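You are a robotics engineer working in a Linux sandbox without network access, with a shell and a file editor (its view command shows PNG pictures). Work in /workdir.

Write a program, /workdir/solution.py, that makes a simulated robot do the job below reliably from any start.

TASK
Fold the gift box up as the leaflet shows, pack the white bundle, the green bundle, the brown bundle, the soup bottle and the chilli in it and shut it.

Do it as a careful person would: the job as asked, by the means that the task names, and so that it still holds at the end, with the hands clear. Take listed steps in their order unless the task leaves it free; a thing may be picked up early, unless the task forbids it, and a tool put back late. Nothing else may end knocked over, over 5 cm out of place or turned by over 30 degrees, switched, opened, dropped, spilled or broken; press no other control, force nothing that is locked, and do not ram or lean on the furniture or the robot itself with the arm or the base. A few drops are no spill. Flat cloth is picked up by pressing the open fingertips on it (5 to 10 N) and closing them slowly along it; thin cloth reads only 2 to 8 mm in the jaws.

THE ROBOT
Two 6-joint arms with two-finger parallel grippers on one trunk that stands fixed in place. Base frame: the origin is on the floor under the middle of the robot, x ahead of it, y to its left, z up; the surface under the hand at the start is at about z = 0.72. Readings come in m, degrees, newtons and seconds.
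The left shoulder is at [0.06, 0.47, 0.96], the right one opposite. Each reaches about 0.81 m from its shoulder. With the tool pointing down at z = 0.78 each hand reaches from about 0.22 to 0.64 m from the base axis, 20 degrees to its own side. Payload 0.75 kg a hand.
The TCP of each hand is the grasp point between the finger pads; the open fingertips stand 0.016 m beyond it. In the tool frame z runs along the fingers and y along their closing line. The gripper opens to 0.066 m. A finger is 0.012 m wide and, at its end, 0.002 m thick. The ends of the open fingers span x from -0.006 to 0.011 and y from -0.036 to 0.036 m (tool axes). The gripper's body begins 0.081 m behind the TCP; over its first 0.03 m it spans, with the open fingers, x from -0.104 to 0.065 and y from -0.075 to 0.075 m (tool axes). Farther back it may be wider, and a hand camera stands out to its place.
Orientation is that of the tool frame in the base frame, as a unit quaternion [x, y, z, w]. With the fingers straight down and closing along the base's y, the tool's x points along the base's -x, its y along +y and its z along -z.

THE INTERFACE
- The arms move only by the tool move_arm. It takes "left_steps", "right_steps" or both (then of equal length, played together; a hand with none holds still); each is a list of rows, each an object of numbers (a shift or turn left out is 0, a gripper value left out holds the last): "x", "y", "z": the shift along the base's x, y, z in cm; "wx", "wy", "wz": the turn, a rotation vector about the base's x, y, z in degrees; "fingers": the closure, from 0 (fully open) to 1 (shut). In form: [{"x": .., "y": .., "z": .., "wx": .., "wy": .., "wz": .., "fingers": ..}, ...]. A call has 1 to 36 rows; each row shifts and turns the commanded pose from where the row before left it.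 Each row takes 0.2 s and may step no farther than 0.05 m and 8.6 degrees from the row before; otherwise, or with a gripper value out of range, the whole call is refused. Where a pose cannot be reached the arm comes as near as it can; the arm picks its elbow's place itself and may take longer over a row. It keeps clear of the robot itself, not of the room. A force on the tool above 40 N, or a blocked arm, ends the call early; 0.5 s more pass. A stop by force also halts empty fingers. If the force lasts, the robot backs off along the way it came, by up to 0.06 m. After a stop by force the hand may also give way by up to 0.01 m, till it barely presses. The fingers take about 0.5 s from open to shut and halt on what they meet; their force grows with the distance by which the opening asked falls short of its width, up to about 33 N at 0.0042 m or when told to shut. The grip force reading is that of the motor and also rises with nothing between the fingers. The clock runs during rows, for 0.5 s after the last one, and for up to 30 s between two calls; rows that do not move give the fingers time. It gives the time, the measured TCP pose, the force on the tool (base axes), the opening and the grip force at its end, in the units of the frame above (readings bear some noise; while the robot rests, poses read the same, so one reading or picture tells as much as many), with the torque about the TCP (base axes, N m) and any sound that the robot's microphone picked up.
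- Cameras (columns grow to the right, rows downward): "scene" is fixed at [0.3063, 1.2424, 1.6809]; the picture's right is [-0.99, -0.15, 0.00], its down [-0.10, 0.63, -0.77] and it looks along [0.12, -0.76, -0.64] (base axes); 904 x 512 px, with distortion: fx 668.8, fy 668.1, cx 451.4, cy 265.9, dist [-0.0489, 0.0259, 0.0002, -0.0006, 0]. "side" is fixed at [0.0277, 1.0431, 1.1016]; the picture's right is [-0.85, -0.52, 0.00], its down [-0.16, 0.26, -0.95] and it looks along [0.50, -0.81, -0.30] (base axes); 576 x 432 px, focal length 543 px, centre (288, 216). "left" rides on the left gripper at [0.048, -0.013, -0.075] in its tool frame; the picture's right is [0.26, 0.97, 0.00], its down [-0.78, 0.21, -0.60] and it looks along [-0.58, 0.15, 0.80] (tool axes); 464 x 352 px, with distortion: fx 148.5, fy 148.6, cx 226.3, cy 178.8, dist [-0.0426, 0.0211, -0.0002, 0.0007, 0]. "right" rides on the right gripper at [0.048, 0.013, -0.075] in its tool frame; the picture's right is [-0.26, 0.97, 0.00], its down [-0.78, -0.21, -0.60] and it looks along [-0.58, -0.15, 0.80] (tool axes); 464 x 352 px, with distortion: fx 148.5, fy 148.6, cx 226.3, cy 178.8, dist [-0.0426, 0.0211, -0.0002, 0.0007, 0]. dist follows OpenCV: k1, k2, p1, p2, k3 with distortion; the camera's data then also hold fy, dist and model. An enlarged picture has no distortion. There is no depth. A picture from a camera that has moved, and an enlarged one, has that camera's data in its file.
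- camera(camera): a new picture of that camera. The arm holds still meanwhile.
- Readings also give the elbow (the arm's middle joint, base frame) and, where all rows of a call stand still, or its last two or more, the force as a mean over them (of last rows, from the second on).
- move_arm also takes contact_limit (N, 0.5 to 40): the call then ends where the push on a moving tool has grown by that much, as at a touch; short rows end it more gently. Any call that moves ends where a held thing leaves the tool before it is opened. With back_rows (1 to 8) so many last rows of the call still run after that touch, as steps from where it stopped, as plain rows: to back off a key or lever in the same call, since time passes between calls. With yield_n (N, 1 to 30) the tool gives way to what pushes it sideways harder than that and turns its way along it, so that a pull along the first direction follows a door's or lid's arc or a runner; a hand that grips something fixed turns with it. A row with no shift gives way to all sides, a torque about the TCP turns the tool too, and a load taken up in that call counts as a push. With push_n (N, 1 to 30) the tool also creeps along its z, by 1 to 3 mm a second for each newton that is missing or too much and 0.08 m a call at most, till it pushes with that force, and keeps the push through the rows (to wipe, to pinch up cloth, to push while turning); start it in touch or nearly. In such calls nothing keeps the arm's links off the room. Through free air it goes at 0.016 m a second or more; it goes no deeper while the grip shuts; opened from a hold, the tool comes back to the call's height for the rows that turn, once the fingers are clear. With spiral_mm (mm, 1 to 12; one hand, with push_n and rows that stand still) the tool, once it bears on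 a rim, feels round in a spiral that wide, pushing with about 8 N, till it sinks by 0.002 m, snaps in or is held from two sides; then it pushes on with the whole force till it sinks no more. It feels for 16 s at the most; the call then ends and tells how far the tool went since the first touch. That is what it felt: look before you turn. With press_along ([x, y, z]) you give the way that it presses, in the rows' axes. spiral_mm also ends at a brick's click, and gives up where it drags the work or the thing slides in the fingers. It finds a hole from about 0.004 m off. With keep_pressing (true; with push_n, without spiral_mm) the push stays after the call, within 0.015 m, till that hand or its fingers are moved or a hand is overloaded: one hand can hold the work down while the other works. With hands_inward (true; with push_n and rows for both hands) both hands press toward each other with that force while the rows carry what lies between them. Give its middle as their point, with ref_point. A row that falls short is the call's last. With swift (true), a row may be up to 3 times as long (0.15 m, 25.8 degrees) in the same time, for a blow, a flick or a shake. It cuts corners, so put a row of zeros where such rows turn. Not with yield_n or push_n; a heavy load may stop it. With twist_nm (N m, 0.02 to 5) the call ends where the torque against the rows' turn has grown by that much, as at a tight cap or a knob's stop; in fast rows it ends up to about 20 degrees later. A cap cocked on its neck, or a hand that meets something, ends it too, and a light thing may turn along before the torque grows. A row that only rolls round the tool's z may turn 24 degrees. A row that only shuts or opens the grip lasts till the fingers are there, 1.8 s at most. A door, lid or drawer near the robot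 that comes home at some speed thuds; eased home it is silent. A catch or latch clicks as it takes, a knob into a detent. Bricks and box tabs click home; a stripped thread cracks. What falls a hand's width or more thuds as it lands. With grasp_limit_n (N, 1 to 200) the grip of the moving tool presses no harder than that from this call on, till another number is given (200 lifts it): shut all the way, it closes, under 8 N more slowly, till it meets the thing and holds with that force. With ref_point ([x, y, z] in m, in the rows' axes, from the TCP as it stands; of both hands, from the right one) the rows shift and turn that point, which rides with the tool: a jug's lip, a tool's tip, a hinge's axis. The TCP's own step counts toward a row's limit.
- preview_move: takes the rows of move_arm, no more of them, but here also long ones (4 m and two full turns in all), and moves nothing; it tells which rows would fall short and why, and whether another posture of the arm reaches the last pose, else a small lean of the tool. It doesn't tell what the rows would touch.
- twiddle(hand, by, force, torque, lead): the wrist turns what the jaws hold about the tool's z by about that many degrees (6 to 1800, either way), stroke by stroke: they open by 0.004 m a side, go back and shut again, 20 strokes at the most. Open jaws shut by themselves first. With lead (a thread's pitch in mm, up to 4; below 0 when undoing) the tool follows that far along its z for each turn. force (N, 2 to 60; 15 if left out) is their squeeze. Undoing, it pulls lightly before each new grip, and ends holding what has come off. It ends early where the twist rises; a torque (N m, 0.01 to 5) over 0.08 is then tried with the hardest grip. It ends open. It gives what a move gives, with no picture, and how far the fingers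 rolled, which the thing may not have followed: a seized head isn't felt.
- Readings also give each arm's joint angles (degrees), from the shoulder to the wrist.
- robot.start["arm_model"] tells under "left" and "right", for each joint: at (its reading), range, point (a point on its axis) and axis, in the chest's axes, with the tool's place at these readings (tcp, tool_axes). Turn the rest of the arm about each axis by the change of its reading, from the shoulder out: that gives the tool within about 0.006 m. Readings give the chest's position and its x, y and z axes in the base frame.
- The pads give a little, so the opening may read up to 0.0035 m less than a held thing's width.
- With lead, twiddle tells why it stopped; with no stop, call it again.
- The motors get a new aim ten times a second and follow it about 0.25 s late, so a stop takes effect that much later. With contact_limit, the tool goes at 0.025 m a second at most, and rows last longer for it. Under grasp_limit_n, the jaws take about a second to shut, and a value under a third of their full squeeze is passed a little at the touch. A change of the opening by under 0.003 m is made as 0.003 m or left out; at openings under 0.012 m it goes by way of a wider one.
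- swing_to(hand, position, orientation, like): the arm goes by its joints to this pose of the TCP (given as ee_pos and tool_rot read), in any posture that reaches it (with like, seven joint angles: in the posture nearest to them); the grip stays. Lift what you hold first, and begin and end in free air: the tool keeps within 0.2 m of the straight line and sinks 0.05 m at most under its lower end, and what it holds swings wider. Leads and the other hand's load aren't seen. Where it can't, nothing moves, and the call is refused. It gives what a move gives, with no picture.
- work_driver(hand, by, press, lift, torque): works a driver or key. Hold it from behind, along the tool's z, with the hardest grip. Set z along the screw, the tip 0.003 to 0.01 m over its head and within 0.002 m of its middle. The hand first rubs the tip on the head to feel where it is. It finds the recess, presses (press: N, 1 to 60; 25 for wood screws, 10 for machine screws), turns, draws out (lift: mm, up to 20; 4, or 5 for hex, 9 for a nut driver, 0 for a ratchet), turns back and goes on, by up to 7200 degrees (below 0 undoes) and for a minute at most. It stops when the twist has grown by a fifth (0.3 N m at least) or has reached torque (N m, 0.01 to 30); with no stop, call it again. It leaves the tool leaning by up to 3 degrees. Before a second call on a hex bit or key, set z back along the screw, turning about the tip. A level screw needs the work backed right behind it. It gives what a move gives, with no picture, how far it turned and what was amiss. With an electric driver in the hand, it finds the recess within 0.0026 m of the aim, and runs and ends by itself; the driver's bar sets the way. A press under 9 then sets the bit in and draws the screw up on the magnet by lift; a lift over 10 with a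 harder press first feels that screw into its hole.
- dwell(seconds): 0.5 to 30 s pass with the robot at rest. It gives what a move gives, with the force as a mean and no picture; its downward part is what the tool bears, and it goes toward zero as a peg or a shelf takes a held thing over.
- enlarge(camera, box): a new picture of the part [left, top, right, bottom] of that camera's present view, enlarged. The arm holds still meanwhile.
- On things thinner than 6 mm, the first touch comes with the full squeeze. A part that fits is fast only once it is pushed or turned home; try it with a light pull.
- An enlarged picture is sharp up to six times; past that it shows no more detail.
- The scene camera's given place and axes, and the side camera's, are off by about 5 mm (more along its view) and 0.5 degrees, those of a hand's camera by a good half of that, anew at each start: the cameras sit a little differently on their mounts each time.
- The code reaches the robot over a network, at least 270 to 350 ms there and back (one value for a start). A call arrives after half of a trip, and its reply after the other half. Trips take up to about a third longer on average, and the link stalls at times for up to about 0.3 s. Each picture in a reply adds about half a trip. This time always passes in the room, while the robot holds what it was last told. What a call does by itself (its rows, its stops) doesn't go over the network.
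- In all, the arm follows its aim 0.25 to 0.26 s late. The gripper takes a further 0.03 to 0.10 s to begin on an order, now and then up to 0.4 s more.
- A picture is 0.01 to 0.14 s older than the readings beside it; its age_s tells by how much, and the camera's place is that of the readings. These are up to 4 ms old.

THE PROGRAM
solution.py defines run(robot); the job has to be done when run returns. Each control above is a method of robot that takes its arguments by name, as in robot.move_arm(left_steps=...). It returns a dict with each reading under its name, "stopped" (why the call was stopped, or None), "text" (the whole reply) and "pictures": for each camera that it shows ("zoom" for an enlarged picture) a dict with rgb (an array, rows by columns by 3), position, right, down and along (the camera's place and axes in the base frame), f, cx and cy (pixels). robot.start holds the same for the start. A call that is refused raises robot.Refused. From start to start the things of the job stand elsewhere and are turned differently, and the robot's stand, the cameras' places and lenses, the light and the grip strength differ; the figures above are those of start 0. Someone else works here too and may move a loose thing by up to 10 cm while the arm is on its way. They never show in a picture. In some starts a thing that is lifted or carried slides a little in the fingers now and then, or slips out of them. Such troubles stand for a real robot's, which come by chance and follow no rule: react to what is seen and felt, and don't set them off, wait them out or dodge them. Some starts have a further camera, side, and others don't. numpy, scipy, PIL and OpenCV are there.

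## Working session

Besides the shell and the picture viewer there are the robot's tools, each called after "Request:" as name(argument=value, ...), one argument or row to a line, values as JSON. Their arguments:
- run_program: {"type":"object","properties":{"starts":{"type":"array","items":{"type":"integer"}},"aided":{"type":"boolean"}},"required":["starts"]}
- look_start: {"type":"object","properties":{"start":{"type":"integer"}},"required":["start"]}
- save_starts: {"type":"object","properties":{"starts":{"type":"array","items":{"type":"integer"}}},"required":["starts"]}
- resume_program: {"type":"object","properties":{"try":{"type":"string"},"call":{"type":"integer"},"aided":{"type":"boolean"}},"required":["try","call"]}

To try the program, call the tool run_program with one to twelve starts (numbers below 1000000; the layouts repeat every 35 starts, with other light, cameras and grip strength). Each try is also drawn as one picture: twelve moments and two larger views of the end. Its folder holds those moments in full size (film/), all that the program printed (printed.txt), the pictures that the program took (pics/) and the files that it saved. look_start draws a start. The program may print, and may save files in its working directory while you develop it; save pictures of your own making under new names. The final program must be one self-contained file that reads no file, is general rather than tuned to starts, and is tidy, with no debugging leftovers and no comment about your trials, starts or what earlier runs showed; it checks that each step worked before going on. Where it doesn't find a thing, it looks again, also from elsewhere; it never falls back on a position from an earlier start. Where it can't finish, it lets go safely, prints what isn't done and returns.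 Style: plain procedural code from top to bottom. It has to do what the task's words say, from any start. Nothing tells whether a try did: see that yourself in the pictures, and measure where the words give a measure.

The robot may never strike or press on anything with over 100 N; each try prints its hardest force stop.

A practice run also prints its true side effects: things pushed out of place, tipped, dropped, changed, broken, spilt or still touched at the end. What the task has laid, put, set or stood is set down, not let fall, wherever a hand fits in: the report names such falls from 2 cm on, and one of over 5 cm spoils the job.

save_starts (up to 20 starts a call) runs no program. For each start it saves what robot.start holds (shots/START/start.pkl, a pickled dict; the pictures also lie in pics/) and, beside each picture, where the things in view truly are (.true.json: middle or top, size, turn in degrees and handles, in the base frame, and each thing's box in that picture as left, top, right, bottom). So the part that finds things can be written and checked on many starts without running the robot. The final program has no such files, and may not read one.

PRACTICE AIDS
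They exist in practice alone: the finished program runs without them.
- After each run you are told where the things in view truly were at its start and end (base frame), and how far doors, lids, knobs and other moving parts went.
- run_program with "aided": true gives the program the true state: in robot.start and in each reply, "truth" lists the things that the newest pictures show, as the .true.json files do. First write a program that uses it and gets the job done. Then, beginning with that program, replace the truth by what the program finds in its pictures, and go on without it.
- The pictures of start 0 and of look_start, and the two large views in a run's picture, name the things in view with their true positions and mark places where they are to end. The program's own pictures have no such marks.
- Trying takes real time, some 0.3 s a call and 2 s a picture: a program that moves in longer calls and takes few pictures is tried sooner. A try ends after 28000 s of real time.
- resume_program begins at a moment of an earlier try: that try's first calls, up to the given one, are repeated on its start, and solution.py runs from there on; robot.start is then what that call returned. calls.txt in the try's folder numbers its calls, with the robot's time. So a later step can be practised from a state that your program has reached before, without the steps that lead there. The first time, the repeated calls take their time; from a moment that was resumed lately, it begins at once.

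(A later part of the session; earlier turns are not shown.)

```bash
cd /workdir && sed -n 830,1240p solution.py
```

```text
        nudges = np.array(list(itertools.product((0, -reach, reach), repeat=3)))
        pose = best_of(pose + nudges * [1, 1, long > wide])
    return pose[0], np.concatenate([*margins(pose), in_sight(pose)])


def survey(names, first=0):
    """Find the things from high up, looking from further places while one of them is in doubt."""
    best = dict.fromkeys(names, -np.inf)
    for stand in np.roll(SURVEY_STANDS, -first, 0):
        doubtful = [name for name in names if best[name] < 0.1]
        if doubtful:
            swing("right", over(stand[:3], pointing(*stand[3:]), OPEN))
            view = take_view("right")
        for name in doubtful:
            pose, margins = match_thing(view, name)
            if margins.min() > best[name]:
                best[name], state["things"][name] = margins.min(), pose
    for name in names:
        require(best[name] > -0.12, f"the {name} can't be found")


# ---------------------------------------------------------------------------------------- carrying

CARRY_HEIGHT = 85
LOOK_HEIGHT = 110
TRUNK = 195  # the x from which a low hand is well clear of the robot's trunk


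def tool_for(heading, pitch, roll=0):
    """The tool across a thing that lies along heading, tipped along it by pitch and aside by roll."""
    return rz(heading) @ rx(roll) @ DOWN @ ry(pitch)


def grasp_height(R, width=0):
    """The tip's height at which the fingers just clear the table: a deep grasp keeps a thing that slides."""
    return 3 + 8.5 * abs(R[2, 0]) + width / 2 * abs(R[2, 1])


def lookout(spot, R):
    """The aim from which the hand's camera has a good view of a spot on the table."""
    return over(np.r_[spot[:2] + 0.45 * LOOK_HEIGHT * R[:2, 2] / R[2, 2], LOOK_HEIGHT], R, OPEN)


def strain(hand, spot, R):
    """How awkward it is to bring the tip down at a spot on the table; infinite if it can't be done."""
    points = np.array([(*spot, grasp_height(R)), (*spot, LOOK_HEIGHT), lookout(spot, R)["p"]])
    angles = [solve(hand, point, R) for point in points]
    x, y, z = (HULL @ R.T + points[0]).T
    meets_robot = ((x < TRUNK) & (z < 150)).any()
    if meets_robot or z.min() < 26 or any(q is None or q[4] < 15 or abs(q[5]) > 160 for q in angles):
        return np.inf
    if np.ptp(angles, axis=0)[3] > 70:
        return np.inf
    low = angles[0]
    near_leaflet = np.maximum(0, np.minimum(x - 560 - 0.4 * z, y + 100)).max()
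    return near_leaflet / 3 + 4 * max(0, low[1] - 62) + max(0, 25 - low[4]) + abs(low[5]) / 30


def grasps(hand, name):
    """The ways (heading, pitch, roll) in which the hand can take the thing, the easiest first."""
    x, y, yaw = state["things"][name]
    long, wide = THINGS[name]["size"]
    headings = (yaw, yaw + 180) if long > wide else range(0, 360, 30)
    rolls = (0, -8, 8, -16, 16) if long > wide else (0,)
    ways = itertools.product(headings, (0, -10, 10, -20, 20, -30, -38, -43), rolls)
    costs = {way: strain(hand, (x, y), tool_for(*way)) + abs(way[1]) + 3 * abs(way[2]) for way in ways}
    return sorted((way for way in costs if costs[way] < np.inf), key=costs.get)


def spine(name, pose):
    """Points along the middle of a thing that lies at (x, y, yaw)."""
    long, wide = THINGS[name]["size"]
    return np.array(pose[:2]) + np.outer(np.linspace(-0.5, 0.5, 9), rz(pose[2])[:2, 0]) * (long - wide)


def in_the_way(name, pose, margin=0):
    """Whether the thing lies where the blank or a low hand passes during the folding."""
    x, y = spine(name, pose).T
    return ((x < 590 + margin) & (y > -250 - margin) | (abs(x - 445) < 50 + margin) & (y > -375 - margin)).any()


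def free_places(hand, name):
    """Places with room for the thing: out of the way for the right hand, in its reach for the left."""
    if hand == "right":
        places = itertools.product(range(-550, -250, 15), range(310, 550, 15), (0, 90, 45, -45))
    else:
        places = itertools.product(range(-90, 0, 15), range(300, 470, 20), (0, -45, -90, 45))
    others = [spine(other, pose) for other, pose in state["things"].items() if other != name]
    others = np.concatenate(others + [rims(state["box"])[0][::3, :2]])
    for y, x, yaw in places:
        points = spine(name, (x, y, yaw))
        if hand == "right" and in_the_way(name, (x, y, yaw), 10) or points[:, 0].min() < 280:
            continue
        if length(points[:, None] - others).min() > 58:
            yield x, y, yaw


def slot(name):
    """The thing's place in the box. The round jar is set down with the fingers closing along u."""
    axes, origin = box_frame()
    long, wide = THINGS[name]["size"]
    x, y, _ = origin + axes @ [*THINGS[name]["slot"], 0]
    return x, y, state["box"]["yaw"] + (0 if long > wide else 90)


def level_route(start, end, pitch):
    """Aims that carry a thing level from one pose (x, y, heading) to another."""
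    return [over((x, y, CARRY_HEIGHT), tool_for(heading, pitch))
            for x, y, heading in np.linspace(start, end, 4)]


def plan_carry(hand, name, places):
    """A grasp of the thing and the first of the places (x, y, heading) it can be set down at, or None."""
    x, y, _ = state["things"][name]
    places = list(places)
    for heading, pitch, roll in grasps(hand, name)[:12]:
        q = solve(hand, np.array([x, y, CARRY_HEIGHT]), tool_for(heading, pitch, roll))
        for *spot, yaw in places:
            turn = (yaw - heading + 90) % 180 - 90
            for goal in (heading + turn, heading + turn - np.copysign(180, turn)):
                if strain(hand, spot, tool_for(goal, pitch)) < 25:
                    route = level_route((x, y, heading), (*spot, goal), pitch)[2 if roll else 1:]
                    if straight_path(hand, q, np.zeros(6), 0, route, 40, 10):
                        return (heading, pitch, roll), (*spot, goal), route
    return None


def look_at_thing(hand, name, R):
    """Measure the thing from just above it. Tells whether it lies about where it was thought to.

    Glare may spoil its looks, so a poor match counts for more with each search that leads back here.
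    """
    make_room(hand)
    swing(hand, lookout(state["things"][name], R))
    pose, margins = match_thing(take_view(hand), name)
    moved = length(pose[:2] - state["things"][name][:2]) > 15
    if margins.min() < (0 if moved else -0.1 * (1 + state["searches"])):
        rise(hand, 150)
        make_room("right")
        survey([name], state["searches"])
        state["searches"] += 1
        return False
    state["things"][name], state["searches"] = pose, 0
    return not moved


def drag_into_reach(name):
    """Hook the shut fingers over a thing that can't be taken: pull it off the trunk, or toward a shoulder."""
    ways = {hand: np.r_[state["things"][name][:2] - shoulder(hand)[:2], 0] for hand in HANDS}
    hand = min(HANDS, key=lambda hand: length(ways[hand]))
    if state["things"][name][0] < TRUNK + 100:
        heading, pitch = 165 * HANDS[hand], -38
    else:
        heading = np.degrees(np.arctan2(ways[hand][1], ways[hand][0]))
        pitch = -np.interp(length(ways[hand]), [510, 680], [0, 44])
    R, out = tool_for(heading, pitch), rz(heading)[:, 0]
    if look_at_thing(hand, name, R):
        points = [np.r_[state["things"][name][:2], 8] + past * out for past in range(31, 0, -2)]
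        beyond = next((point for point in points
                       if point[0] > TRUNK - 10 and solve(hand, point + 2 * out, R) is not None), points[-1])
        move(hand, over(beyond + 60 * UP, R, 0), over(beyond + 30 * UP, R))
        work(hand, over(beyond, R, push=-UP), step=4)
        work(hand, over(beyond - 95 * out, tool_for(heading, 0.6 * pitch), push=-UP - out), step=8)
        press(hand, 0)
        rise(hand, LOOK_HEIGHT)
        state["things"][name] -= 80 * out


def ease_down(hand, x, y, z, R):
    """Go down to this height, the last of the way slowly."""
    move(hand, over((x, y, z + 8), R), step=10)
    move(hand, over((x, y, z), R), step=2)


def still_holds(hand, name):
    held = opening(hand) > 10
    if not held:
        print(f"The {name} slipped from the fingers.")
    return held


def take(hand, name, R, in_box):
    """Close the fingers on the thing and lift it. Tells whether it is in the hand."""
    x, y, _ = state["things"][name]
    wide = THINGS[name]["size"][1]
    gap, floor = (5, 2 * HALF_CARD) if in_box else (10, 0)
    height = floor + grasp_height(R, wide + 2 * gap)
    swing(hand, over((x, y, LOOK_HEIGHT), R, wide + 2 * gap))
    move(hand, over((x, y, 42), R))
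    ease_down(hand, x, y, height, R)
    grip(hand, 0, 12)
    if opening(hand) > wide + 2:  # the fingertips may be dragging on what the thing lies on
        rise(hand, height + 4)
        wait(1)
    if abs(opening(hand) - wide) > 7:
        grip(hand, opening(hand) + 2 * gap)
        rise(hand, LOOK_HEIGHT)
        return False
    rise(hand, CARRY_HEIGHT)
    return still_holds(hand, name)


def set_down(hand, name, place, pitch, floor):
    """Lower the thing and let go of it. Tells whether it stayed in the hand till it was down."""
    x, y, heading = place
    R = tool_for(heading, pitch)
    move(hand, over((x, y, CARRY_HEIGHT), R), over((x, y, 45), R))
    held = still_holds(hand, name)
    if held:
        ease_down(hand, x, y, floor + grasp_height(R), R)
        held = still_holds(hand, name)
    if held:
        grip(hand, opening(hand) + 7)
    rise(hand, LOOK_HEIGHT)
    return held


def make_room(hand):
    """Rest the other arm, so that this one has the middle of the table."""
    other = "left" if hand == "right" else "right"
    if abs(tip_pose(other, state[other]["goal"])[0][1]) < 280:
        rest(other)


def is_packed(name, slack):
    x, y, yaw = state["things"][name]
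    long, wide = THINGS[name]["size"]
    u, v = (in_box_frame(np.array([x, y, 0]))[:2] - THINGS[name]["slot"]) / slack
    askew = abs((yaw - state["box"]["yaw"] + 90) % 180 - 90)
    return abs(u) < 6 and -14 < v < 7 and (long == wide or askew < 7 * slack)


def aim_into_box(name, heading):
    """Look at the box and at how the thing sits in the fingers. Gives the hand's place (x, y, heading)."""
    view = see_box("right", (5, 3))
    x, y, yaw = slot(name)
    tip, R = tip_pose("right", view["joints"])
    pose, margins = match_thing(view, name, CARRY_HEIGHT - grasp_height(R))
    slid, aside, _ = (pose - tip) @ rz(heading)
    if margins[0] > 0 and abs(aside) < 8 and 5 < abs(slid) < THINGS[name]["size"][0] / 2:
        x, y = (x, y) - slid * rz(heading)[:2, 0]
    return x, y, heading + (yaw - heading + 90) % 180 - 90


def bring(name, pack):
    """Put the thing into the box, or else out of the way within easy reach of the right hand.

    A thing that has slipped into the box is taken up again, if it can be, and set down anew.
    """
    laid = False
    for tries in range(12):
        if pack and (laid or tries > 5) and is_packed(name, 1 + tries / 12):
            return
        hand, plan = "right", plan_carry("right", name, [slot(name)]) if pack else None
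        into_box = plan is not None
        for helper in ("right", "left"):
            if plan is None:
                hand, plan = helper, plan_carry(helper, name, free_places(helper, name))
        if plan is None:
            drag_into_reach(name)
            continue
        (heading, pitch, roll), place, route = plan
        yaw = state["things"][name][2]
        if not look_at_thing(hand, name, tool_for(heading, pitch, roll)):
            continue
        x, y, new_yaw = state["things"][name]
        turned = (new_yaw - yaw + 90) % 180 - 90
        R = tool_for(heading + turned, pitch, roll)
        in_box = pack and np.abs(in_box_frame(np.array([x, y, 0]))).max() < 85
        if abs(turned) > 8 or strain(hand, (x, y), R) == np.inf:
            continue
        laid = False
        if not take(hand, name, R, in_box):
            continue
        try:
            move(hand, *route, turn=8)
            if into_box:
                place = aim_into_box(name, place[2])
            laid = set_down(hand, name, place, pitch, 2 * HALF_CARD if into_box else 0)
        except Trouble:
            rise(hand, CARRY_HEIGHT)
            swing(hand, over((x, y, CARRY_HEIGHT), R))
            set_down(hand, name, (x, y, heading + turned), pitch, 0)
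            raise
        state["things"][name] = np.array(slot(name) if into_box else place, float)
        arrived = look_at_thing(hand, name, tool_for(place[2], pitch))
        if into_box:
            see_box(hand)
        if arrived and not pack and hand == "right":
            return
    raise Trouble(f"the {name} can't be brought to its place")


def clear_table():
    """Move the things away from where the box is folded, the nearest to the right arm first."""
    for _ in range(4):
        make_room("right")
        survey(THINGS)
        poses = state["things"]
        distance = {name: length(poses[name][:2] - shoulder("right")[:2]) for name in THINGS}
        names = [name for name in THINGS if in_the_way(name, poses[name]) or distance[name] > 575]
        for name in sorted(names, key=distance.get):
            bring(name, pack=False)
        if not names:
            return rest("right")
    raise Trouble("the table can't be cleared")


# ------------------------------------------------------------------------------------------ folding

# Where the box lies for each part of the work, so that both arms reach what they have to:
# x, y, yaw and how far the yaw may be off. A standoff is added to x once an arm has come too near the trunk.
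SIDES_STATION = (398, 85, 5, 2.5)
PRYING_STATION = (405, 145, 5, 9)
FRONT_STATION = (385, -25, 0, 2)
LID_STATION = (402, -62, 0, 2.5)


def hold(hand, spot, R, width, force=20):
    """Press the fingertips on flat card."""
    hover(hand, (*spot, 120), R, OPEN)
    move(hand, at((*spot, 70), R, width), at((*spot, 15), R))
    work(hand, at((*spot, 3), R), step=3)
    press(hand, force)
    require(finger(hand)[2] < 16, f"the {hand} hand did not get down to the card")


def drag(hand, poses, pull):
    """Pull the box through these poses (x, y, yaw) under the pressing fingertips, and let go."""
    point, R = finger(hand), tip_pose(hand, joints(hand))[1]
    for pose in poses + poses[-1:]:
        state["box"].update(zip(POSE, pose))
        start, end = tip_pose(hand, joints(hand))[0], at(point, R)["p"]
        push = pull * (end - start) / max(4, length(end - start)) - 14 * UP
        work(hand, over(start, R, push=push), over(end, R, push=push), step=12)
    press(hand, 0)
    rise(hand, 120)


def slide(station):
    """Drag the box to a station by its floor, and turn it by its lid while the other hand pins the floor."""
    x, y, yaw, tolerance = state["station"] = station
    pin, leans = np.array([0, -25, 0]), (20, -np.interp(y, [50, 145], [20, 42]))
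    for slack in np.linspace(1, 1.5, 10):
        left, right = (box_frame()[0].T @ pointing(90, 0, lean) for lean in leans)
        hover("left", (0, 25, 120), left, OPEN)
        (axes, origin), turn = box_frame(), yaw - state["box"]["yaw"]
        way = np.array([x + state["standoff"], y, 0]) + rz(yaw) @ pin - origin - axes @ pin
        if length(way) < 5 * slack and abs(turn) < tolerance * slack:
            return
        if length(way) > 12 or abs(turn) < tolerance * slack:
            hold("left", (0, 25), left, 0, 14)
            drag("left", [(*(origin + way)[:2], state["box"]["yaw"])], 3.5)
            continue
        spot = np.clip(2.5 * state["box"]["yaw"], -80, 80), 265
        swing("left", at((*spot, 120), pointing(-90)))
        hold("right", pin[:2], right, 0, 7)
        hold("left", spot, pointing(-90), 0, 14)
        axes, origin = box_frame()
        drag("left", [(*(origin + axes @ pin - rz(angle) @ pin)[:2], angle)
                      for angle in state["box"]["yaw"] + turn * np.array([0.6, 1.2])], 5)
        rise("right", 120)
        rest("right")
    raise Trouble("the box can't be slid into place")


def crease(name, along):
    """A point of a panel's crease on the table, the way out from it and the panel's depth."""
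    panel = PANELS[name]
    out = np.cross(UP, panel["axis"])
    hinge = panel["hinge"] + np.abs(panel["axis"]) * along
    return hinge, out, ((panel["outline"] - hinge[:2]) @ out[:2]).max()


def pry(hand, name, along, heading):
    """Lift a flat panel's edge: one finger stands on the crease, the other rocks the edge up.

    First the hand leans outward till the inner finger slips, which shows that the outer one is on the table.
    """
    if state["box"].get(name, 0) > 8:
        return
    hinge, out, depth = crease(name, along)
    inner = -np.sign(pointing(heading)[:, 1] @ out) / 2
    width, point = depth + 11, hinge - 6.5 * out

    def leaning(angle):
        return pointing(heading, *(angle * out[:2]))

    for lean, force in ((3, 12), (2.5, 12), (1.5, 11), (3.5, 12), (0.5, 12), (3, 14), (2, 10), (4.5, 12)):
        R, y = leaning(lean), inner * width
        hover(hand, point + 100 * UP, R, width, y)
        move(hand, at(point + 25 * UP, R, y=y))
        move(hand, at(point + 10 * UP, R, y=y), step=8)
        work(hand, at(point + 3 * UP, R, y=y), step=2)
        press(hand, 20, y)
        grip(hand, 0, force)
        gripped, pivot = opening(hand), finger(hand, inner * opening(hand))
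        while opening(hand) > max(gripped - 1.5, depth - 2) and lean < 8:
            lean += 0.5
            work(hand, at(pivot, leaning(lean), y=inner * gripped, push=-21 * UP))
        y = inner * opening(hand)
        pivot = finger(hand, y)
        if -9 < opening(hand) - depth < 9:
            rocking = *np.arange(lean, -1.2, -0.4), -36
            work(hand, *[at(pivot, leaning(angle), y=y, push=-21 * UP) for angle in rocking], turn=3)
            if opening(hand) > depth - 12:
                R = leaning(-36)
                move(hand, at(pivot, R, width, y, push=-10 * UP), at(pivot + 8 * UP, R, y=y),
                     at(pivot + 80 * UP, leaning(-15), y=y))
                state["box"][name] = 16
                return
```

```bash
cd /workdir && sed -n 1240,1660p solution.py
```

```text
                return
        press(hand, 0)
        rise(hand, 100)
        rest("right")
        slide(state["station"])
    raise Trouble(f"the {name} panel can't be lifted off the table")


def push_over(hand, name, along, R, end, force=0, seconds=0):
    """Hook a finger under a pried panel, push it over to the angle end, press it there and let go."""
    hinge, out, depth = crease(name, along)
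    y = OPEN / 2 * np.sign(R[:, 1] @ out)
    start = state["box"][name]

    def ray(angle):
        return out * np.cos(np.radians(angle)) + UP * np.sin(np.radians(angle))

    def behind(angle):
        reach, below = np.interp(angle, [60, 100], [depth, depth - 9]), np.interp(angle, [60, 100], [16, 0])
        point = hinge + reach * ray(angle) + (HALF_CARD - below) * UP - HALF_CARD * ray(angle + 90)
        return np.maximum(point, [-np.inf, -np.inf, 3])

    outside = hinge + out * (depth * ray(start) @ out + 8)
    move(hand, at(outside + 80 * UP, R, OPEN, y))
    move(hand, at(outside + max(5, behind(start)[2]) * UP, R, y=y), step=15)
    work(hand, *[at(behind(angle), R, y=y, push=2.5 * ray(max(angle, 60) + 90))
                 for angle in np.linspace(start, end, 12)], step=6)
    if force:
        work(hand, at(behind(end + 8), R, y=y, push=(2.5 + 0.1 * force) * ray(end + 90) - 0.9 * force * UP))
    if seconds:
        wait(seconds)
    clear = behind(0.5 * end) + 5 * out
    move(hand, *[at(point, R, y=y) for point in (behind(110), behind(90), clear, clear + 60 * UP)], step=12)


def fold_up(name, along, R, wanted, overfolds):
    """Overfold a pried panel with the left hand until it stays at the wanted angle or beyond."""
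    hinge, out, _ = crease(name, along)
    above = hinge - 25 * out + 130 * UP
    hover("left", above, R, OPEN)
    for overfold in overfolds:
        if state["box"][name] < wanted:
            push_over("left", name, along, R, *overfold)
            state["box"][name] = wanted + 5
            state["box"].update({ear: -40 for ear, panel in PANELS.items() if panel["parent"] == name})
            hover("left", above, R, OPEN)
    require(state["box"][name] > wanted - 4, f"the {name} does not stay up")


def twist_ear(hand, name, heading):
    """Take an ear of a standing side by its faces and turn it in, well past the right angle."""
    hinge = PANELS[name]["hinge"]
    s, t = np.sign(hinge[:2])

    def on_ear(angle, height=36):
        turn = rz(s * t * angle)
        return hinge + turn @ [0, t * 36, height], turn @ pointing(heading)

    for start in (-12, 55, -12, 55):  # an ear that has slipped out of the fingers stands half turned
        if state["box"][name] > 60:
            return
        hover(hand, *on_ear(start, 110), OPEN)
        move(hand, at(*on_ear(start, 80)), at(*on_ear(start)), step=15)
        grip(hand, 0, 25)
        held = 0.7 < opening(hand) < 8
        if held:
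            work(hand, *[at(*on_ear(angle)) for angle in np.linspace(start, 160, 25)], turn=8)
            held = opening(hand) > 0.7
            work(hand, *[at(*on_ear(angle)) for angle in np.linspace(160, 88, 10)], turn=8)
        grip(hand, 30)
        rise(hand, 110)
        if held:
            state["box"][name] = 83
    require(state["box"][name] > 60, f"the {name} can't be turned in")


def measure_arms():
    slide(SIDES_STATION)
    rest("left")
    calibrate(NEAR_STANDS)


def pry_sides():
    slide(PRYING_STATION)
    pry("left", "far side", 45, -90)
    pry("left", "near side", 0, -90)


def raise_sides_and_back_ears():
    slide(SIDES_STATION)
    rest("left")
    hold("right", (15, -70), pointing(-90, 0, -30), 20)
    for end, along in (("near", 20), ("far", 40)):
        if state["box"].get(end + " back ear", 0) < 60:
            overfolds = (140, 20, 15), (142, 21, 30), (144, 21, 30)
            fold_up(end + " side", along, pointing(90, 0, 10), 89, overfolds)
    twist_ear("left", "far back ear", -90)
    twist_ear("left", "near back ear", 90)
    rise("right", 110)
    rest("right")


def turn_front_ears_in():
    slide(FRONT_STATION)
    hold("left", (-5, 50), pointing(90, 6, 28), 0)  # shut fingers fit between the back ears
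    twist_ear("right", "far front ear", 90)
    twist_ear("right", "near front ear", -90)
    rise("left", 130)


# ---------------------------------------------------------------------------------- the front wall

FRONT_U = 60  # where along the front wall the right hand works
WALL_TOP = 57


def front_ray(angle):
    return rx(-angle) @ [0, -1, 0]


def lift_front_wall():
    """Get the shut fingers under the front wall and push it upright."""
    R, foot = pointing(0, 0, -42), np.array([FRONT_U, -81.5, HALF_CARD])
    hover("right", (FRONT_U, -150, 110), pointing(60, 0, -15), OPEN)
    move("right", at((FRONT_U, -207, 90), R, 0))
    move("right", at((FRONT_U, -207, 60), R), at((FRONT_U, -207, 5), R), step=15)
    move("right", at((FRONT_U, -188, 4), R), step=5)
    work("right", *[at(foot + np.interp(a, [0, 60], [104, 90]) * front_ray(a), R,
                       push=1.5 * front_ray(max(a, 45) + 90)) for a in np.linspace(5, 88, 16)], step=10)
    state["box"].update(front=50, top=20, inner=20)


def pinch_walls(z, width, force, lifts):
    """Pinch both walls at the height z. Tells whether they came together.

    The tabs scrape over the floor, so the hand lifts a little and rocks till the pinch gets them through.
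    """
    R = pointing(0, 6)
    work("right", at((FRONT_U, -84, z), R, width, -width / 2, push=-force * UP), step=2)
    middle = FRONT_U, -79, finger("right")[2]
    work("right", at(middle - UP, R, 10), step=2)
    grip("right", 0)
    for lift, lean in itertools.product(lifts, (0, -8)):
        if opening("right") > 11:
            work("right", at(middle, pointing(0, 6, lean), push=lift * UP))
            wait(3)
    work("right", at(middle, R))
    return 7 < opening("right") < 12


def roll_inner_wall():
    """Open the fingers to push the inner wall over the ears and down, then pinch it to the front wall."""
    def lowered(z):
        share, width = np.interp(z, [20, 55], [0, 1]), np.interp(z, [30, 55], [41, 50])
        return at((FRONT_U, -43, z), pointing(0, 6 - 6 * share, -25 * share), width, width / 2, push=-4 * UP)

    R, top = pointing(0, 0, -25), np.array([FRONT_U, -81.5, 54.7])
    sweep = [at(top + 35 * front_ray(a), R, 52, 26, a / 60 * front_ray(a + 90)) for a in range(110, 180, 11)]
    work("right", at(top + 35 * front_ray(95), R, 0, push=1.5 * front_ray(190)), *sweep, lowered(52), step=6)
    work("right", lowered(42), lowered(30), step=4)
    closed = pinch_walls(16, 28, 2, (2, 4)) or pinch_walls(3, 31, 4, (2, 4, 0, 3, 5, 0, 6, 0))
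    require(closed, "the inner wall did not fold down")


def hold_wall_top(hand, u, v, R, force):
    """Press the shut fingertips on the narrow top of the front wall."""
    for spot in ((u, v), (u, v - 3), (u, v + 3), (u, v)):
        rise(hand, 110)
        hover(hand, (*spot, 110), R, OPEN)
        move(hand, at((*spot, 85), R, 0), at((*spot, 68), R), step=10)
        work(hand, at((*spot, WALL_TOP - 1), R), at((*spot, WALL_TOP - 3), R, push=-4 * UP), step=3)
        if finger(hand)[2] > WALL_TOP - 4:
            return press(hand, force)
    raise Trouble("the top of the front wall can't be felt")


def lock_front_wall():
    """Press on the top of the double wall and ease the pinch, till the tabs click home."""
    state["fixed"] = ("front", "top", "inner", "far side", "near side", "far front ear", "near front ear")
    state["box"].update(dict.fromkeys(state["fixed"], 90))
    aside = pointing(75, -20, 14)
    rise("left", 110)
    swing("left", at((-68, -20, 120), aside))
    hold_wall_top("left", -68, -79, aside, 10)
    for force in (20, 24, 28):
        grip("right", 0, 3)
        press("left", force)
        grip("right", 13, 3)
        if state["clicks"] >= 2:
            break
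        press("left", 6)
        grip("right", 0)
    rise("left", 110)
    grip("right", 30)
    rise("right", 110)
    if state["clicks"] < 2:
        state["fixed"] = ()
        state["box"].update(front=55, top=50, inner=55)
        raise Trouble("the tabs did not click home")


def fold_front_wall():
    pry("right", "inner", 0, 0)
    hold("left", (0, 25), pointing(90, 0, 28), 40)
    lift_front_wall()
    roll_inner_wall()
    lock_front_wall()


# ----------------------------------------------------------------------------------------- the lid

def raise_wings_and_flap():
    """The wings must stand square to pass inside the walls; the flap's spring is to hold the lid shut."""
    rest("right")
    slide(LID_STATION)
    pry("left", "far wing", 240, -90)
    pry("left", "near wing", 240, -90)
    pry("left", "flap", 0, 0)
    rest("left")
    hold("right", (-40, 175), pointing(-90, 0, -30), 0)
    for name in ("near wing", "far wing"):
        fold_up(name, 250, pointing(90, 0, 10), 88, [(168, 5), (168, 12, 5), (168, 18, 15)])
    fold_up("flap", 60, pointing(0), 49, [(116,), (125,), (135,)])
    rise("right", 130)
    rest("left")


LID_PANELS = ("back", "lid", "flap", "far wing", "near wing")
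BEHIND_BACK = 84.3  # v of a fingertip that touches the upright back wall


def on_lid(back, lid, along, above=0):
    """A point of the lid, at these angles of the back wall's and the lid's creases."""
    return np.array([0, 81.5, HALF_CARD]) + rx(back) @ ([0, 53.2, 0] + rx(lid) @ [0, along, above])


def on_flap(back, lid, flap, along, above=0):
    return on_lid(back, lid, 153.1) + rx(back + lid + flap) @ [0, along, above]


def raise_lid():
    """Pull the lid up by its flap, keeping it taut so that the bend goes into the back wall's crease."""
    def by_flap(back, along=22, taut=False):
        lean = max(34 - back, -11)
        pull = taut * rx(back) @ [0, np.interp(back, [0, 60], [3, 7]), 1]
        return at(on_flap(back, 0, 90 - back - lean, along) + [-50, 0, 0], pointing(0, 0, lean), push=pull)

    hold("right", (-50, 12), pointing(0, 0, -20), 0, 22)
    start = state["box"].get("back", 0)
    swing("left", dict(by_flap(start, 110), width=42))
    move("left", by_flap(start, 80), by_flap(start))
    grip("left", 0, 25)
    for back in np.linspace(start, 74, 4)[1:]:
        work("left", *[by_flap(angle, taut=True) for angle in np.linspace(start, back, 6)], step=15)
        require(0.7 < opening("left") < 8, "the lid's flap is not in the fingers")
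        state["loose"], state["box"]["back"], start = LID_PANELS, 0.55 * (back - 20), back
    wait(15)
    work("left", *map(by_flap, np.linspace(74, 32, 8)), step=15)
    grip("left", 55)
    move("left", by_flap(32, 100))
    rest("left")
    rise("right", 130)


def astride(lid, push, v=BEHIND_BACK, z=45):
    """The left hand with one fingertip behind the back wall, at v and z, and the other on the lid."""
    R = pointing(0, 0, 92.7 - 0.9 * lid)
    return at([0, v, z] - OPEN * R[:, 1], R, OPEN, -OPEN / 2, push)


def felt_lid():
    """The lid's angle, from the left finger that bears on it."""
    upper, lower = finger("left", -OPEN / 2), finger("left", OPEN / 2)
    return 89.5 - np.degrees(np.arctan2(upper[2] - WALL_TOP, lower[1] - 2 - upper[1]))


def lower_lid(lid, down, ahead):
    """Rock the left hand till the lid has this angle, pressing harder while it lags. Gives that force."""
    work("left", astride(lid, (0, -ahead, -down)), turn=3)
    while felt_lid() < lid - 2.5 and down < 13:
        down += 2
        work("left", astride(lid, (0, -ahead, -down)))
    return down


def push_lid_over():
    """Hold the box by its front wall, get under the lid and push it up and half over the box."""
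    R, low = pointing(0, 0, -36), pointing(0, 0, 68)
    hold_wall_top("right", 0, -81, R, 18)
    if length(box_frame()[1][:2] - LID_STATION[:2]) > 30:
        drag("right", [(*LID_STATION[:2], state["box"]["yaw"])], 4)
        hold_wall_top("right", 0, -81, R, 18)
    swing("left", at((0, 380, 130), pointing(0, 0, 30), 0))
    move("left", at((0, 350, 50), low), at((0, 250, 50), low))
    work("left", at((0, 229, 86), low), at((0, 179, 141), low, OPEN, -OPEN / 2),
         astride(27, (0, -1, 0), 165, 42), astride(27, (0, -2, 0), 110, 42), astride(27, (0, -3, -1), z=38),
         step=12)
    require(finger("left", OPEN / 2)[1] < BEHIND_BACK + 12, "the back wall did not come up")
    lower_lid(54, 2, 2)
    require(felt_lid() > 49, "the lid's wings did not go in")
    lower_lid(54, 2, 0)
    press("right", 0)
    move("right", at((0, -85, 66), R), at((0, -160, 90), R))


def tuck_flap():
    """Lower the lid step by step, while the right hand bends the flap in past the front wall."""
    R, force = pointing(0, 0, -35), 2

    def bending(lid, flap, force):
        point = on_flap(89, lid, flap, np.interp(lid, [70, 80], [28, 19]), -3)
        point[1] += np.clip(finger("left", OPEN / 2)[1] - BEHIND_BACK, -3, 6)
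        return at(point, R, push=(0, force, 0))

    def bend(*aims):
        work("right", *aims, step=5)
        return np.clip(force + 0.4 * (in_box_frame(aims[-1]["p"]) - finger("right"))[1], 1, 7)

    lower_lid(62, 2, 0)
    move("right", at((0, -160, 170), R), bending(55, 0, 0))
    force = bend(*[bending(62, flap, force * (flap > 70)) for flap in np.linspace(0, 110, 12)])
    for flap in (110, 119, 128):
        down = lower_lid(62, 2, force / 2)
        for lid in range(62, 81, 3):
            force = bend(bending(min(lid, felt_lid() + 5), flap, force))
            down = lower_lid(lid, down, force / 2)
            if felt_lid() < lid - 3.5:
                break
        else:
            work("right", at((0, -88, 68), R), step=4)
            move("right", at((0, -150, 120), R))
            return
    raise Trouble("the lid's flap does not pass the front wall")


def lid_is_down():
    """Whether, seen from the front, the lid's red print begins right behind the front wall."""
    swing("right", at((0, -170, 170), pointing(90, 0, 10), OPEN))
    view = take_view("right")
    axes, origin = box_frame()
    band = origin + table_grid((-70, -58), (70, -52), 2, WALL_TOP) @ axes.T
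    return sample(tones(view)["red"], project(view, band)).mean() > 0.3


def shut_lid():
    push_lid_over()
    tuck_flap()
    lower_lid(93, 4, 0)
    require(felt_lid() > 88, "the lid does not go down")
    rise("left", 120)
    rest("left")
    wait(10)
    require(lid_is_down(), "the lid does not stay down")
    rest("right")


# ----------------------------------------------------------------------------------------- the job

def let_go():
    """Stop pushing, open the fingers and take the hands away, the one that holds the box down last."""
    for hand in sorted(HANDS, key=lambda hand: length(state[hand]["load"][:3])):
        try:
            press(hand, 0)
            start_afresh(hand)
            grip(hand, min(OPEN, opening(hand) + 15))
            rise(hand, 130)
            rest(hand)
        except (Trouble, state["robot"].Refused) as trouble:
            print(f"The {hand} hand could not be taken away: {trouble}.")


def look_around():
    rest("right")
    calibrate(FAR_STANDS)


def pack_things():
    for name in THINGS:
        if name not in state["packed"]:
            bring(name, pack=True)
            state["packed"].append(name)


# A step that goes wrong is begun again; it leaves out what is done already.
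STEPS = [look_around, clear_table, measure_arms, pry_sides, raise_sides_and_back_ears, clear_table,
         turn_front_ears_in, fold_front_wall, raise_wings_and_flap, raise_lid, pack_things, shut_lid]


def begin(robot):
    state.clear()
    state.update(robot=robot, reply=robot.start, clicks=0, rounds=[], searches=0, standoff=0, things={},
                 packed=[], fixed=(), loose=(), box=dict(zip(POSE, SIDES_STATION)))
    for hand in HANDS:
        state[hand] = dict(errors=np.zeros(16), width=opening(hand))
        start_afresh(hand)


def attempt(step):
    """Tells whether the step worked."""
    try:
        step()
    except (Trouble, state["robot"].Refused) as trouble:
        print(f"Trouble: {trouble}.")
        let_go()
        return False
    return True


def run(robot):
    begin(robot)
    for number, step in enumerate(STEPS):
        if not any(attempt(step) for _ in range(3)):
            print("Not done: " + ", ".join(left.__name__.replace("_", " ") for left in STEPS[number:]))
            return
    print("The box is folded, packed and shut.")
```

```bash
cd /workdir && ls; ls tmp | grep -i -E "leaf" ; ls src
```

```text
__pycache__
dev
pics
runs
shots
solution.py
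src
start0
tmp
leaf.png
a_arms.py
b_box.py
c_find.py
d_carry.py
dry.py
e_fold.py
ed.py
marg.py
mk
off.py
shim.py
t1.py
t10.py
t11.py
t12.py
t13.py
t14.py
t15.py
t16.py
t17.py
t18.py
t19.py
t2.py
t20.py
t3.py
t4.py
t5.py
t6.py
t7.py
t8.py
t9.py
var.py
x_full.py
x_in.py
x_prev.py
x_rec.py
x_rec2.py
x_relay.py
x_slip.py
x_touch.py
```

View /workdir/tmp/leaf.png

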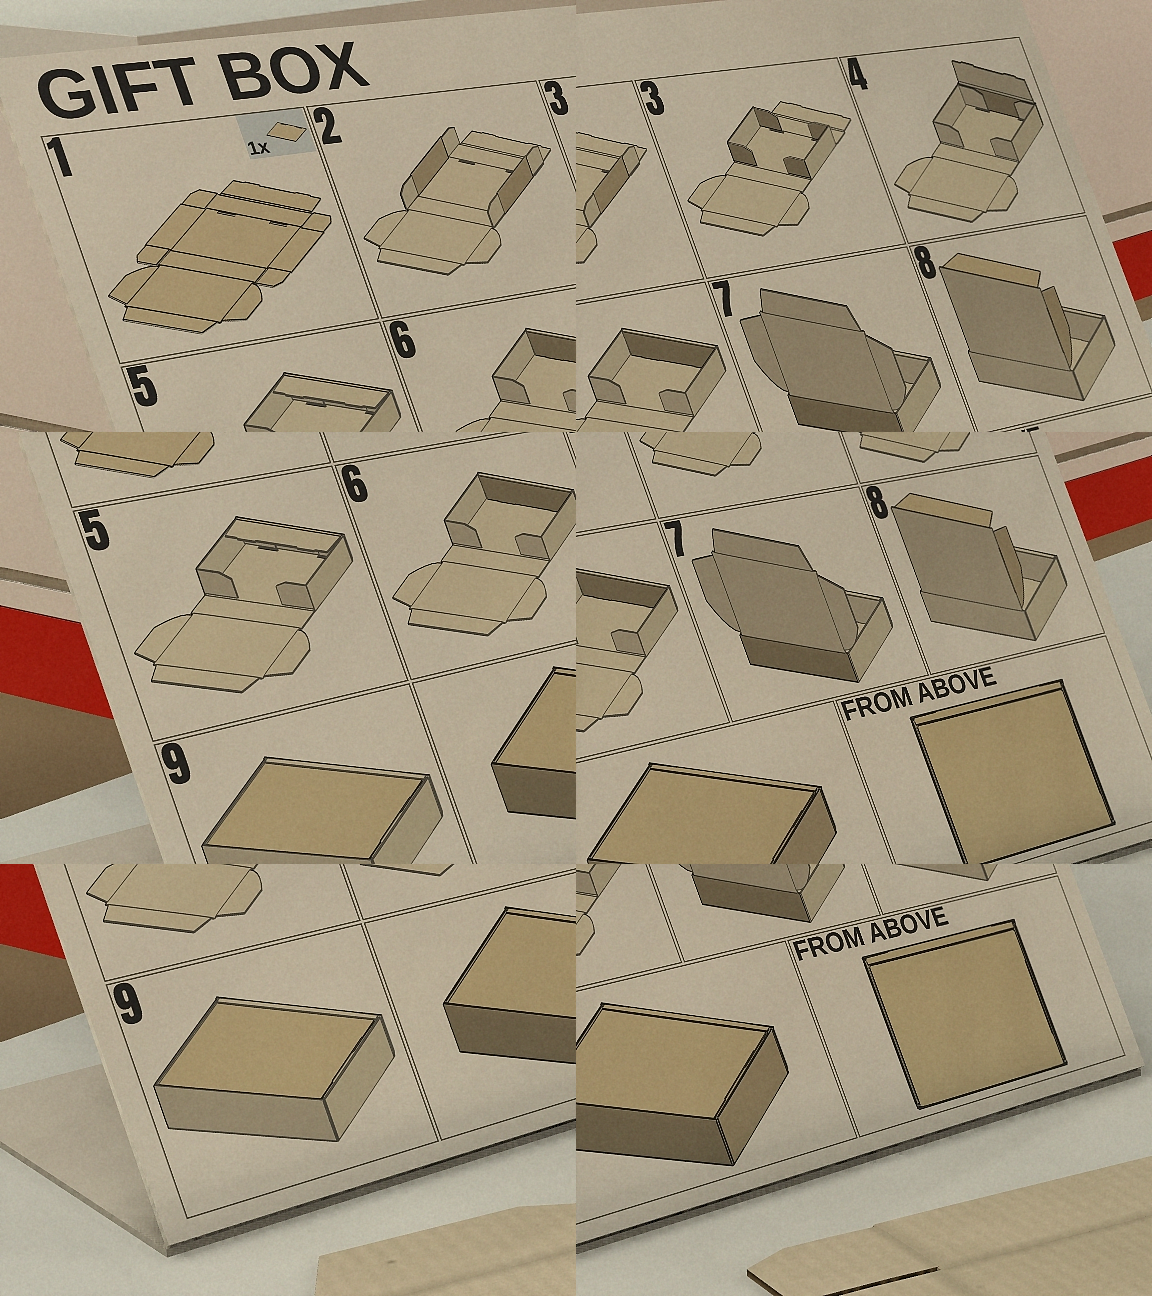

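```bash
cd /workdir && ls runs | tail -20; d=$(ls -d runs/107_start71029); ls $d; cat $d/printed.txt; ls $d/*.txt; tail -5 $d/calls.txt
```

```text
102_start56025
102_start57007
102_start58024
102_start59009
103_start55006
104_start55006
105_start55006
106_start55006
107_start60011
107_start61006
107_start62023
107_start63006
107_start64023
107_start65032
107_start66004
107_start67016
107_start68016
107_start69015
107_start70034
107_start71029
calls.txt
film
film.png
pics
printed.txt
solution.py
The box is folded, packed and shut.
runs/107_start71029/calls.txt
runs/107_start71029/printed.txt
796 1895.4 s dwell
797 1900.2 s move_arm
798 1901.6 s dwell
799 1902.0 s camera
800 1905.9 s move_arm
```

```bash
cd /workdir && ls -d runs/*24011*; for d in runs/*24011*; do echo $d; ls $d; done; cat src/shim.py; cat src/x_full.py; cat src/mk
```

```text
runs/093_start24011
runs/094_start24011
runs/100_start24011
runs/093_start24011
calls.txt
film
film.png
pics
printed.txt
solution.py
runs/094_start24011
calls.txt
film
film.png
out.txt
pics
printed.txt
snaps.pkl
solution.py
views.pkl
runs/100_start24011
calls.txt
film
film.png
out.txt
pics
printed.txt
snaps.pkl
solution.py
views.pkl


# ===== development shim (not part of the final program)
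import pickle, traceback, sys, time
np.set_printoptions(suppress=True, linewidth=200, precision=1)
D = dict(n=0, truth={}, now={}, last=[], views=[], snaps={}, off=np.zeros(3), cheat=(), dry=False, t0=time.time())
TRUE = {'front':'front wall','top':'wall top','inner':'inner wall','back':'back wall','flap':'lid flap','far wing':'right lid wing','near wing':'left lid wing'}
SHORT = {n:''.join(w[0] for w in n.split()).upper() if ' ' in n else n[:2].title() for n in PANELS}
def say(*a):
    with open('out.txt','a') as f: print(*a,file=f)
def true_box(T):
    if 'gift box' not in T: return {}
    c=np.array(T['gift box']['centre'])*1000; b=dict(x=c[0],y=c[1],yaw=T['gift box']['yaw'])
    for n in list(PANELS)[1:]:
        t=T.get('gift box '+TRUE.get(n,n.replace('far','right').replace('near','left')))
        if t: b[n]=t['now']
    if 'gift box lid' in T and 'back' not in b:
        p=(np.array(T['gift box lid']['pivot'])*1000-c)@rz(b['yaw']); a=np.degrees(np.arctan2(p[2],p[1]-81.5)); b['back']=a if a>2 else 0
    return b
def true_thing(n): t=D['truth'][n]; return np.array([t['centre'][0]*1000,t['centre'][1]*1000,t['yaw']*(n!='chilli')])
def snap(): D['snaps'][D['n']]=pickle.dumps(({k:v for k,v in state.items() if k!='robot'},{k:D[k] for k in('n','truth','off')}))
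class Spy:
    def __init__(z,r): z.r=r; z.Refused=r.Refused; z.start=z.note(r.start,0)
    def note(z,r,k=1):
        D['n']+=k; r=dict(r)
        if 'truth' in r: D['now']={t['name']:t for t in r.pop('truth')}; D['truth'].update(D['now'])
        if 'left_ee_pos' in r and k:
            x=[l[:170] for l in r['text'].split('\n') if not l.startswith(('t:','left_','right_','chest','left joints','right joints','truth')) and 'stops so far' not in l]
            if x and not r.get('pictures'): say(D['n'],'!',x)
        return r
    def __getattr__(z,n): return lambda **k:z.note(getattr(z.r,n)(**k))
def where():
    f=sys._getframe(2); c=[]
    while f and f.f_code.co_name!='run':
        if f.f_code.co_name not in('work','move','play','press','wrapped','hover','see_box','take_view'): c.append('%s:%d'%(f.f_code.co_name[:9],f.f_lineno-f.f_code.co_firstlineno))
        f=f.f_back
    return c[0] if c else ''
def changes():
    b=true_box(D['now']); a=['%s%d'%(SHORT[k],round(v)) for k,v in b.items() if k in SHORT and abs(v)>.7]
    if b: a.insert(0,'[%d,%d,%d,t%d]'%(b['x'],b['y'],b['yaw'],D['now']['gift box']['tilt']))
    new=[x for x in a if x not in D['last']]; key=lambda x:re.match(r'\D+',x.replace('-','')).group(); D['last']=[x for x in D['last'] if key(x) not in map(key,new)]+new
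    return ' '.join(new)
def show(h):
    q=joints(h); p,R,J=forward(h,q); Jt=(J[:3]+np.cross(J[3:].T,R@TIP).T).T/STIFFNESS[:,None]
    F=(state[h]['load'][:3]-np.linalg.lstsq(Jt,np.radians(q-state[h]['goal']),rcond=None)[0])@box_frame()[0]; p=finger(h); g=in_box_frame(tip_pose(h,state[h]['goal'])[0])
    say(D['n'],where(),('%s(%.0f %.0f %.1f) e(%.0f %.0f %.0f) f(%.0f %.0f %.0f) w%.1f'%(h[0].upper(),*p,*(p-g),*F,opening(h))).replace('-0 ','0 ').replace('-0)','0)'),changes())
def traced(f):
    def wrapped(h,*a,**k):
        try: return f(h,*a,**k)
        finally: show(h)
    return wrapped
work,grip=traced(work),traced(grip)
play0=play
def play(*a): play0(*a); snap()
take_view0=take_view
def take_view(h):
    v=take_view0(h); D['views'].append(dict(v,rgb=cv2.imencode('.jpg',v['rgb'],[cv2.IMWRITE_JPEG_QUALITY,98,cv2.IMWRITE_JPEG_SAMPLING_FACTOR,0x111111])[1],n=D['n'],tag=where(),prior=dict(state['box']),things=dict(state['things']),truth=dict(D['truth']),now=list(D['now']),width=opening(h),off=D['off'])); snap(); return v
fit_outline0=fit_outline
def fit_outline(*a): r=fit_outline0(*a); D['q']=r[2:]; return r
see_box0=see_box
def see_box(h,*a):
    if D['dry']: return take_view(h)
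    prior=dict(state['box'])
    view=see_box0(h,*a)
    b,t=state['box'],true_box(D['now'])
    snap()
    if not t: return say(D['n'],where(),'see',h[0],'%d/%.2f'%D['q'],' '.join('%s%.0f'%(SHORT.get(k,k),v) for k,v in b.items() if k not in SHORT or abs(v-prior[k])>2)) or view
    e=np.array([b[k]-t[k] for k in('x','y','yaw')])-D['off']; bad=[k for k in b if k in SHORT and k in t and k not in state['fixed'] and abs(b[k]-t[k])>3]
    say(D['n'],where(),'see',h[0],'%d/%.2f'%D['q'],e,' '.join('%s%.0f/%.0f'%(SHORT[k],b[k],t[k]) for k in bad))
    return view
match_thing0=match_thing
def match_thing(view,n,lifted=0):
    if D['dry']: return state['things'].get(n,true_thing(n)),np.ones(1)-lifted
    r,m=match_thing0(view,n,lifted); w=where()
    if n in D['now'] and (m.min()>0 or 'look' in w):
        e=r-true_thing(n)-D['off']; e[2]=(e[2]+90)%180-90; say(D['n'],w,'spot',n,e,'%.2f@%d'%(m.min(),m.argmin()))
    elif 'look' in w: say(D['n'],w,'spot',n,r,'%.2f@%d'%(m.min(),m.argmin()))
    return r,m
solve_errors0=solve_errors
def solve_errors(rounds):
    r=solve_errors0(rounds); t=true_box(D['truth']); b=state['box']
    if t: D['off']=np.array([b['x']-t['x'],b['y']-t['y'],0])
    say(D['n'],'cal %.1f'%r,[sum(s['hand']==h for s in rounds[-1]) for h in HANDS],np.array(list(b.values())),D['off'],*[state[h]['errors'][10:13] for h in HANDS]); return r
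plan_carry0=plan_carry
def plan_carry(h,n,p):
    r=plan_carry0(h,n,p)
    if r: say(D['n'],'plan',h,n,state['things'][n].round(),np.round(r[0]),np.round(r[1]))
    return r
def resume(run,n):
    a,b=pickle.loads(pickle.load(open(f'/workdir/runs/{run}/snaps.pkl','rb'))[n]); state.update(fixed={},loose=()); state.update(a); D.update(b)
def resume_any(*options):
    for run,n in options:
        if abs(pickle.loads(pickle.load(open(f'/workdir/runs/{run}/snaps.pkl','rb'))[n])[0]['reply']['t']-state['robot'].start['t'])<3: return resume(run,n)
    raise KeyError(state['robot'].start['t'])
def steps(first=0,last=99):
    for s in STEPS[first:last]:
        def logged():
            say('==',s.__name__,D['n'],'t%.0f'%state['reply']['t']); snap()
            try: s()
            except Exception as e:
                say('TROUBLE',D['n'],repr(e)[:200],' '.join('%s:%d'%(f.name,f.lineno) for f in traceback.extract_tb(e.__traceback__)[1:] if f.name not in('wrapped','require')),changes()); raise
        assert any(attempt(logged) for _ in range(D.get('tries',3)))


def run(robot):
    robot=Spy(robot)
    if 'left_ee_pos' in robot.start: begin(robot)
    state['robot']=robot
    try: main()
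    except Exception as e:
        say('FAIL',D['n'],repr(e)[:300],' '.join('%s:%d'%(f.name,f.lineno) for f in traceback.extract_tb(e.__traceback__)[2:]),changes())
    else: say('DONE',D['n'],'t%.0f'%state['reply']['t'],{SHORT.get(k,k):round(v) for k,v in true_box(D['now']).items()})
    finally:
        if not D['dry']: pickle.dump(D['views'],open('views.pkl','wb')); pickle.dump(D['snaps'],open('snaps.pkl','wb'))
def main():
    steps()
    wait(30)
#!/bin/bash
cd /workdir/src; cat [a-e]_*.py ${1:+shim.py} "$@" > ../solution.py; python3 -m py_compile ../solution.py; date
```

```bash
cd /workdir && grep -H "^DONE" runs/09[0-9]*/out.txt runs/10[0-9]*/out.txt | sed -E "s/runs\///; s/\/out.txt:DONE//; s/'x'.*'Fr'/Fr/; s/'//g" | cut -c1-170 | tail -70
```

```text
090_start3265 614 t1456 {Fr: 90, To: 85, In: 94, FS: 90, FBE: 83, FFE: 90, NS: 90, NBE: 84, NFE: 90}
091_start0 211 t878 {Fr: 0, To: 0, In: 0, Ba: 0, Li: 0, NS: 0, NBE: 0, NFE: 0, NW: 0}
092_start0 214 t887 {Fr: 0, To: 0, Ba: 0, Li: 0, FS: 0, NS: 0, NBE: 0, NFE: 0, NW: 0}
094_start14030 908 t2196 {Fr: 90, To: 83, In: 96, Li: 94, Fl: 86, FFE: 90, NS: 90, NFE: 90, NW: 91, Ba: 87}
094_start24011 888 t2052 {Fr: 90, To: 83, In: 96, Li: 92, Fl: 88, FFE: 90, NS: 90, NFE: 90, NW: 91, Ba: 87}
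095_start16002 655 t1442 {Fr: 0, To: 0, Ba: 0, FS: 89, FBE: 75, FFE: -44, NS: 89, NBE: 81, NFE: -33}
096_start16002 630 t1414 {Fr: 0, To: 0, In: 0, Ba: 0, FS: 89, FBE: 69, FFE: -44, NS: 89, NBE: 82, NFE: -33}
098_start16002 574 t1429 {Fr: 0, To: 0, In: 0, Li: 0, Fl: 0, FFE: 83, FW: 0, NFE: 84, NW: 0, Ba: 0}
100_start24011 983 t2195 {Fr: 90, To: 80, In: 99, Li: 93, Fl: 87, FFE: 90, NS: 90, NFE: 90, NW: 91, Ba: 87}
103_start55006 12 t1619 {Fr: 90, To: 91, In: 88, Ba: 30, FS: 89, FBE: 84, FFE: 90, NS: 90, NBE: 84}
104_start55006 14 t1621 {Fr: 90, To: 91, In: 88, Ba: 30, FS: 89, FBE: 84, FFE: 90, NS: 90, NBE: 84}
106_start55006 78 t1745 {Fr: 90, To: 91, Li: 0, Fl: 55, FS: 89, FW: 94, NS: 90, NBE: 84, NW: 94, Ba: 31}
```

```bash
cd /workdir && for r in 094 100; do echo == $r; awk '/== fold_front_wall/,/== raise_wings/' runs/${r}_start24011/out.txt | grep -v " pry" | cut -c1-170; done
```

```text
== 094
== fold_front_wall 519 t1216
535 slide:6 see l 157/0.99 [ 1.8 -0.9  0.1] FBE85/69
538 slide:6 see l 162/1.00 [ 1.3 -0.5  0.2] FBE85/69
541 hold:2 see l 158/1.00 [ 1.6 -0.8  0.1] FBE85/69
543 hold:4 L(-1 24 4.5) e(-1 -1 2) f(0 0 -1) w0.0 To-1
544 hold:5 L(-1 24 4.2) e(0 0 1) f(1 -2 -16) w0.0 
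545 drag:7 L(-3 29 4.0) e(-3 5 0) f(1 -2 -18) w0.0 [380,-20,0,t0]
546 drag:7 L(-3 29 3.9) e(-2 4 0) f(3 -5 -16) w0.0 [380,-21,0,t0]
547 drag:8 L(-3 28 4.2) e(0 -1 1) f(0 0 -1) w0.0 
551 slide:6 see l 162/1.00 [ 1.3 -0.7  1. ] FBE85/69
565 hold:2 see l 171/0.99 [ 1.2  0.  -0. ] FBE85/69
567 hold:4 L(1 25 5.0) e(1 0 2) f(0 -1 -2) w39.4 [381,-18,1,t0] In11
568 hold:5 L(2 24 4.5) e(1 -1 0) f(1 -1 -21) w39.4 
571 lift_fron:3 see r 139/1.00 [ 0.7 -0.7  0.1] FBE85/69
575 lift_fron:7 R(57 -80 92.4) e(-3 4 1) f(-1 0 1) w0.0 [382,-17,1,t0] Fr78 To9 In25 FS87 FFE88 NS88
576 roll_inne:8 R(58 -63 43.0) e(-2 2 1) f(-1 -1 -3) w49.0 Fr90 To64 In36 FS88 FFE90
577 roll_inne:9 R(59 -62 28.3) e(0 2 1) f(-1 -1 -3) w40.0 To93 FS90 NS90
578 pinch_wal:6 R(61 -67 21.5) e(1 3 5) f(1 0 -6) w28.5 To98 In51
579 pinch_wal:8 R(60 -72 21.4) e(0 7 1) f(0 -1 -1) w21.4 [381,-18,1,t0] Fr89 To97 In63
580 pinch_wal:9 R(60 -72 21.5) e(0 7 1) f(-1 -2 0) w19.8 To94 In66
581 pinch_wal:12 R(58 -73 21.6) e(-2 6 0) f(0 -1 2) w19.8 [380,-18,0,t0] To93 In68
583 pinch_wal:12 R(58 -77 22.3) e(-2 2 1) f(1 0 1) w11.8 Fr90 To71 In104
585 pinch_wal:12 R(59 -78 22.9) e(-1 1 1) f(2 1 2) w8.3 In110
587 pinch_wal:14 R(59 -78 22.9) e(-1 1 1) f(1 1 -2) w8.3 [381,-18,0,t0]
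593 hold_wall:4 see l 244/0.99 [ 0.  -0.8  0.2] FBE77/69
595 hold_wall:6 L(-68 -78 58.1) e(0 1 4) f(1 -3 -8) w0.0 [381,-17,1,t0] In109 NFE90
596 hold_wall:8 L(-68 -77 58.1) e(0 1 1) f(1 -2 -12) w0.0 
597 ! ['heard: click, click']
597 lock_fron:9 R(61 -76 22.2) e(0 3 1) f(0 0 -1) w9.3 To80 In100
598 lock_fron:10 L(-69 -74 56.2) e(0 1 0) f(0 -1 -21) w0.0 [380,-16,1,t0] To85 In96
599 lock_fron:11 R(60 -76 21.5) e(-1 3 0) f(1 0 -1) w13.4 To90 In90
601 lock_fron:17 R(61 -76 21.5) e(0 3 0) f(0 0 0) w30.4 In89
== raise_wings_and_flap 602 t1388
== 100
```

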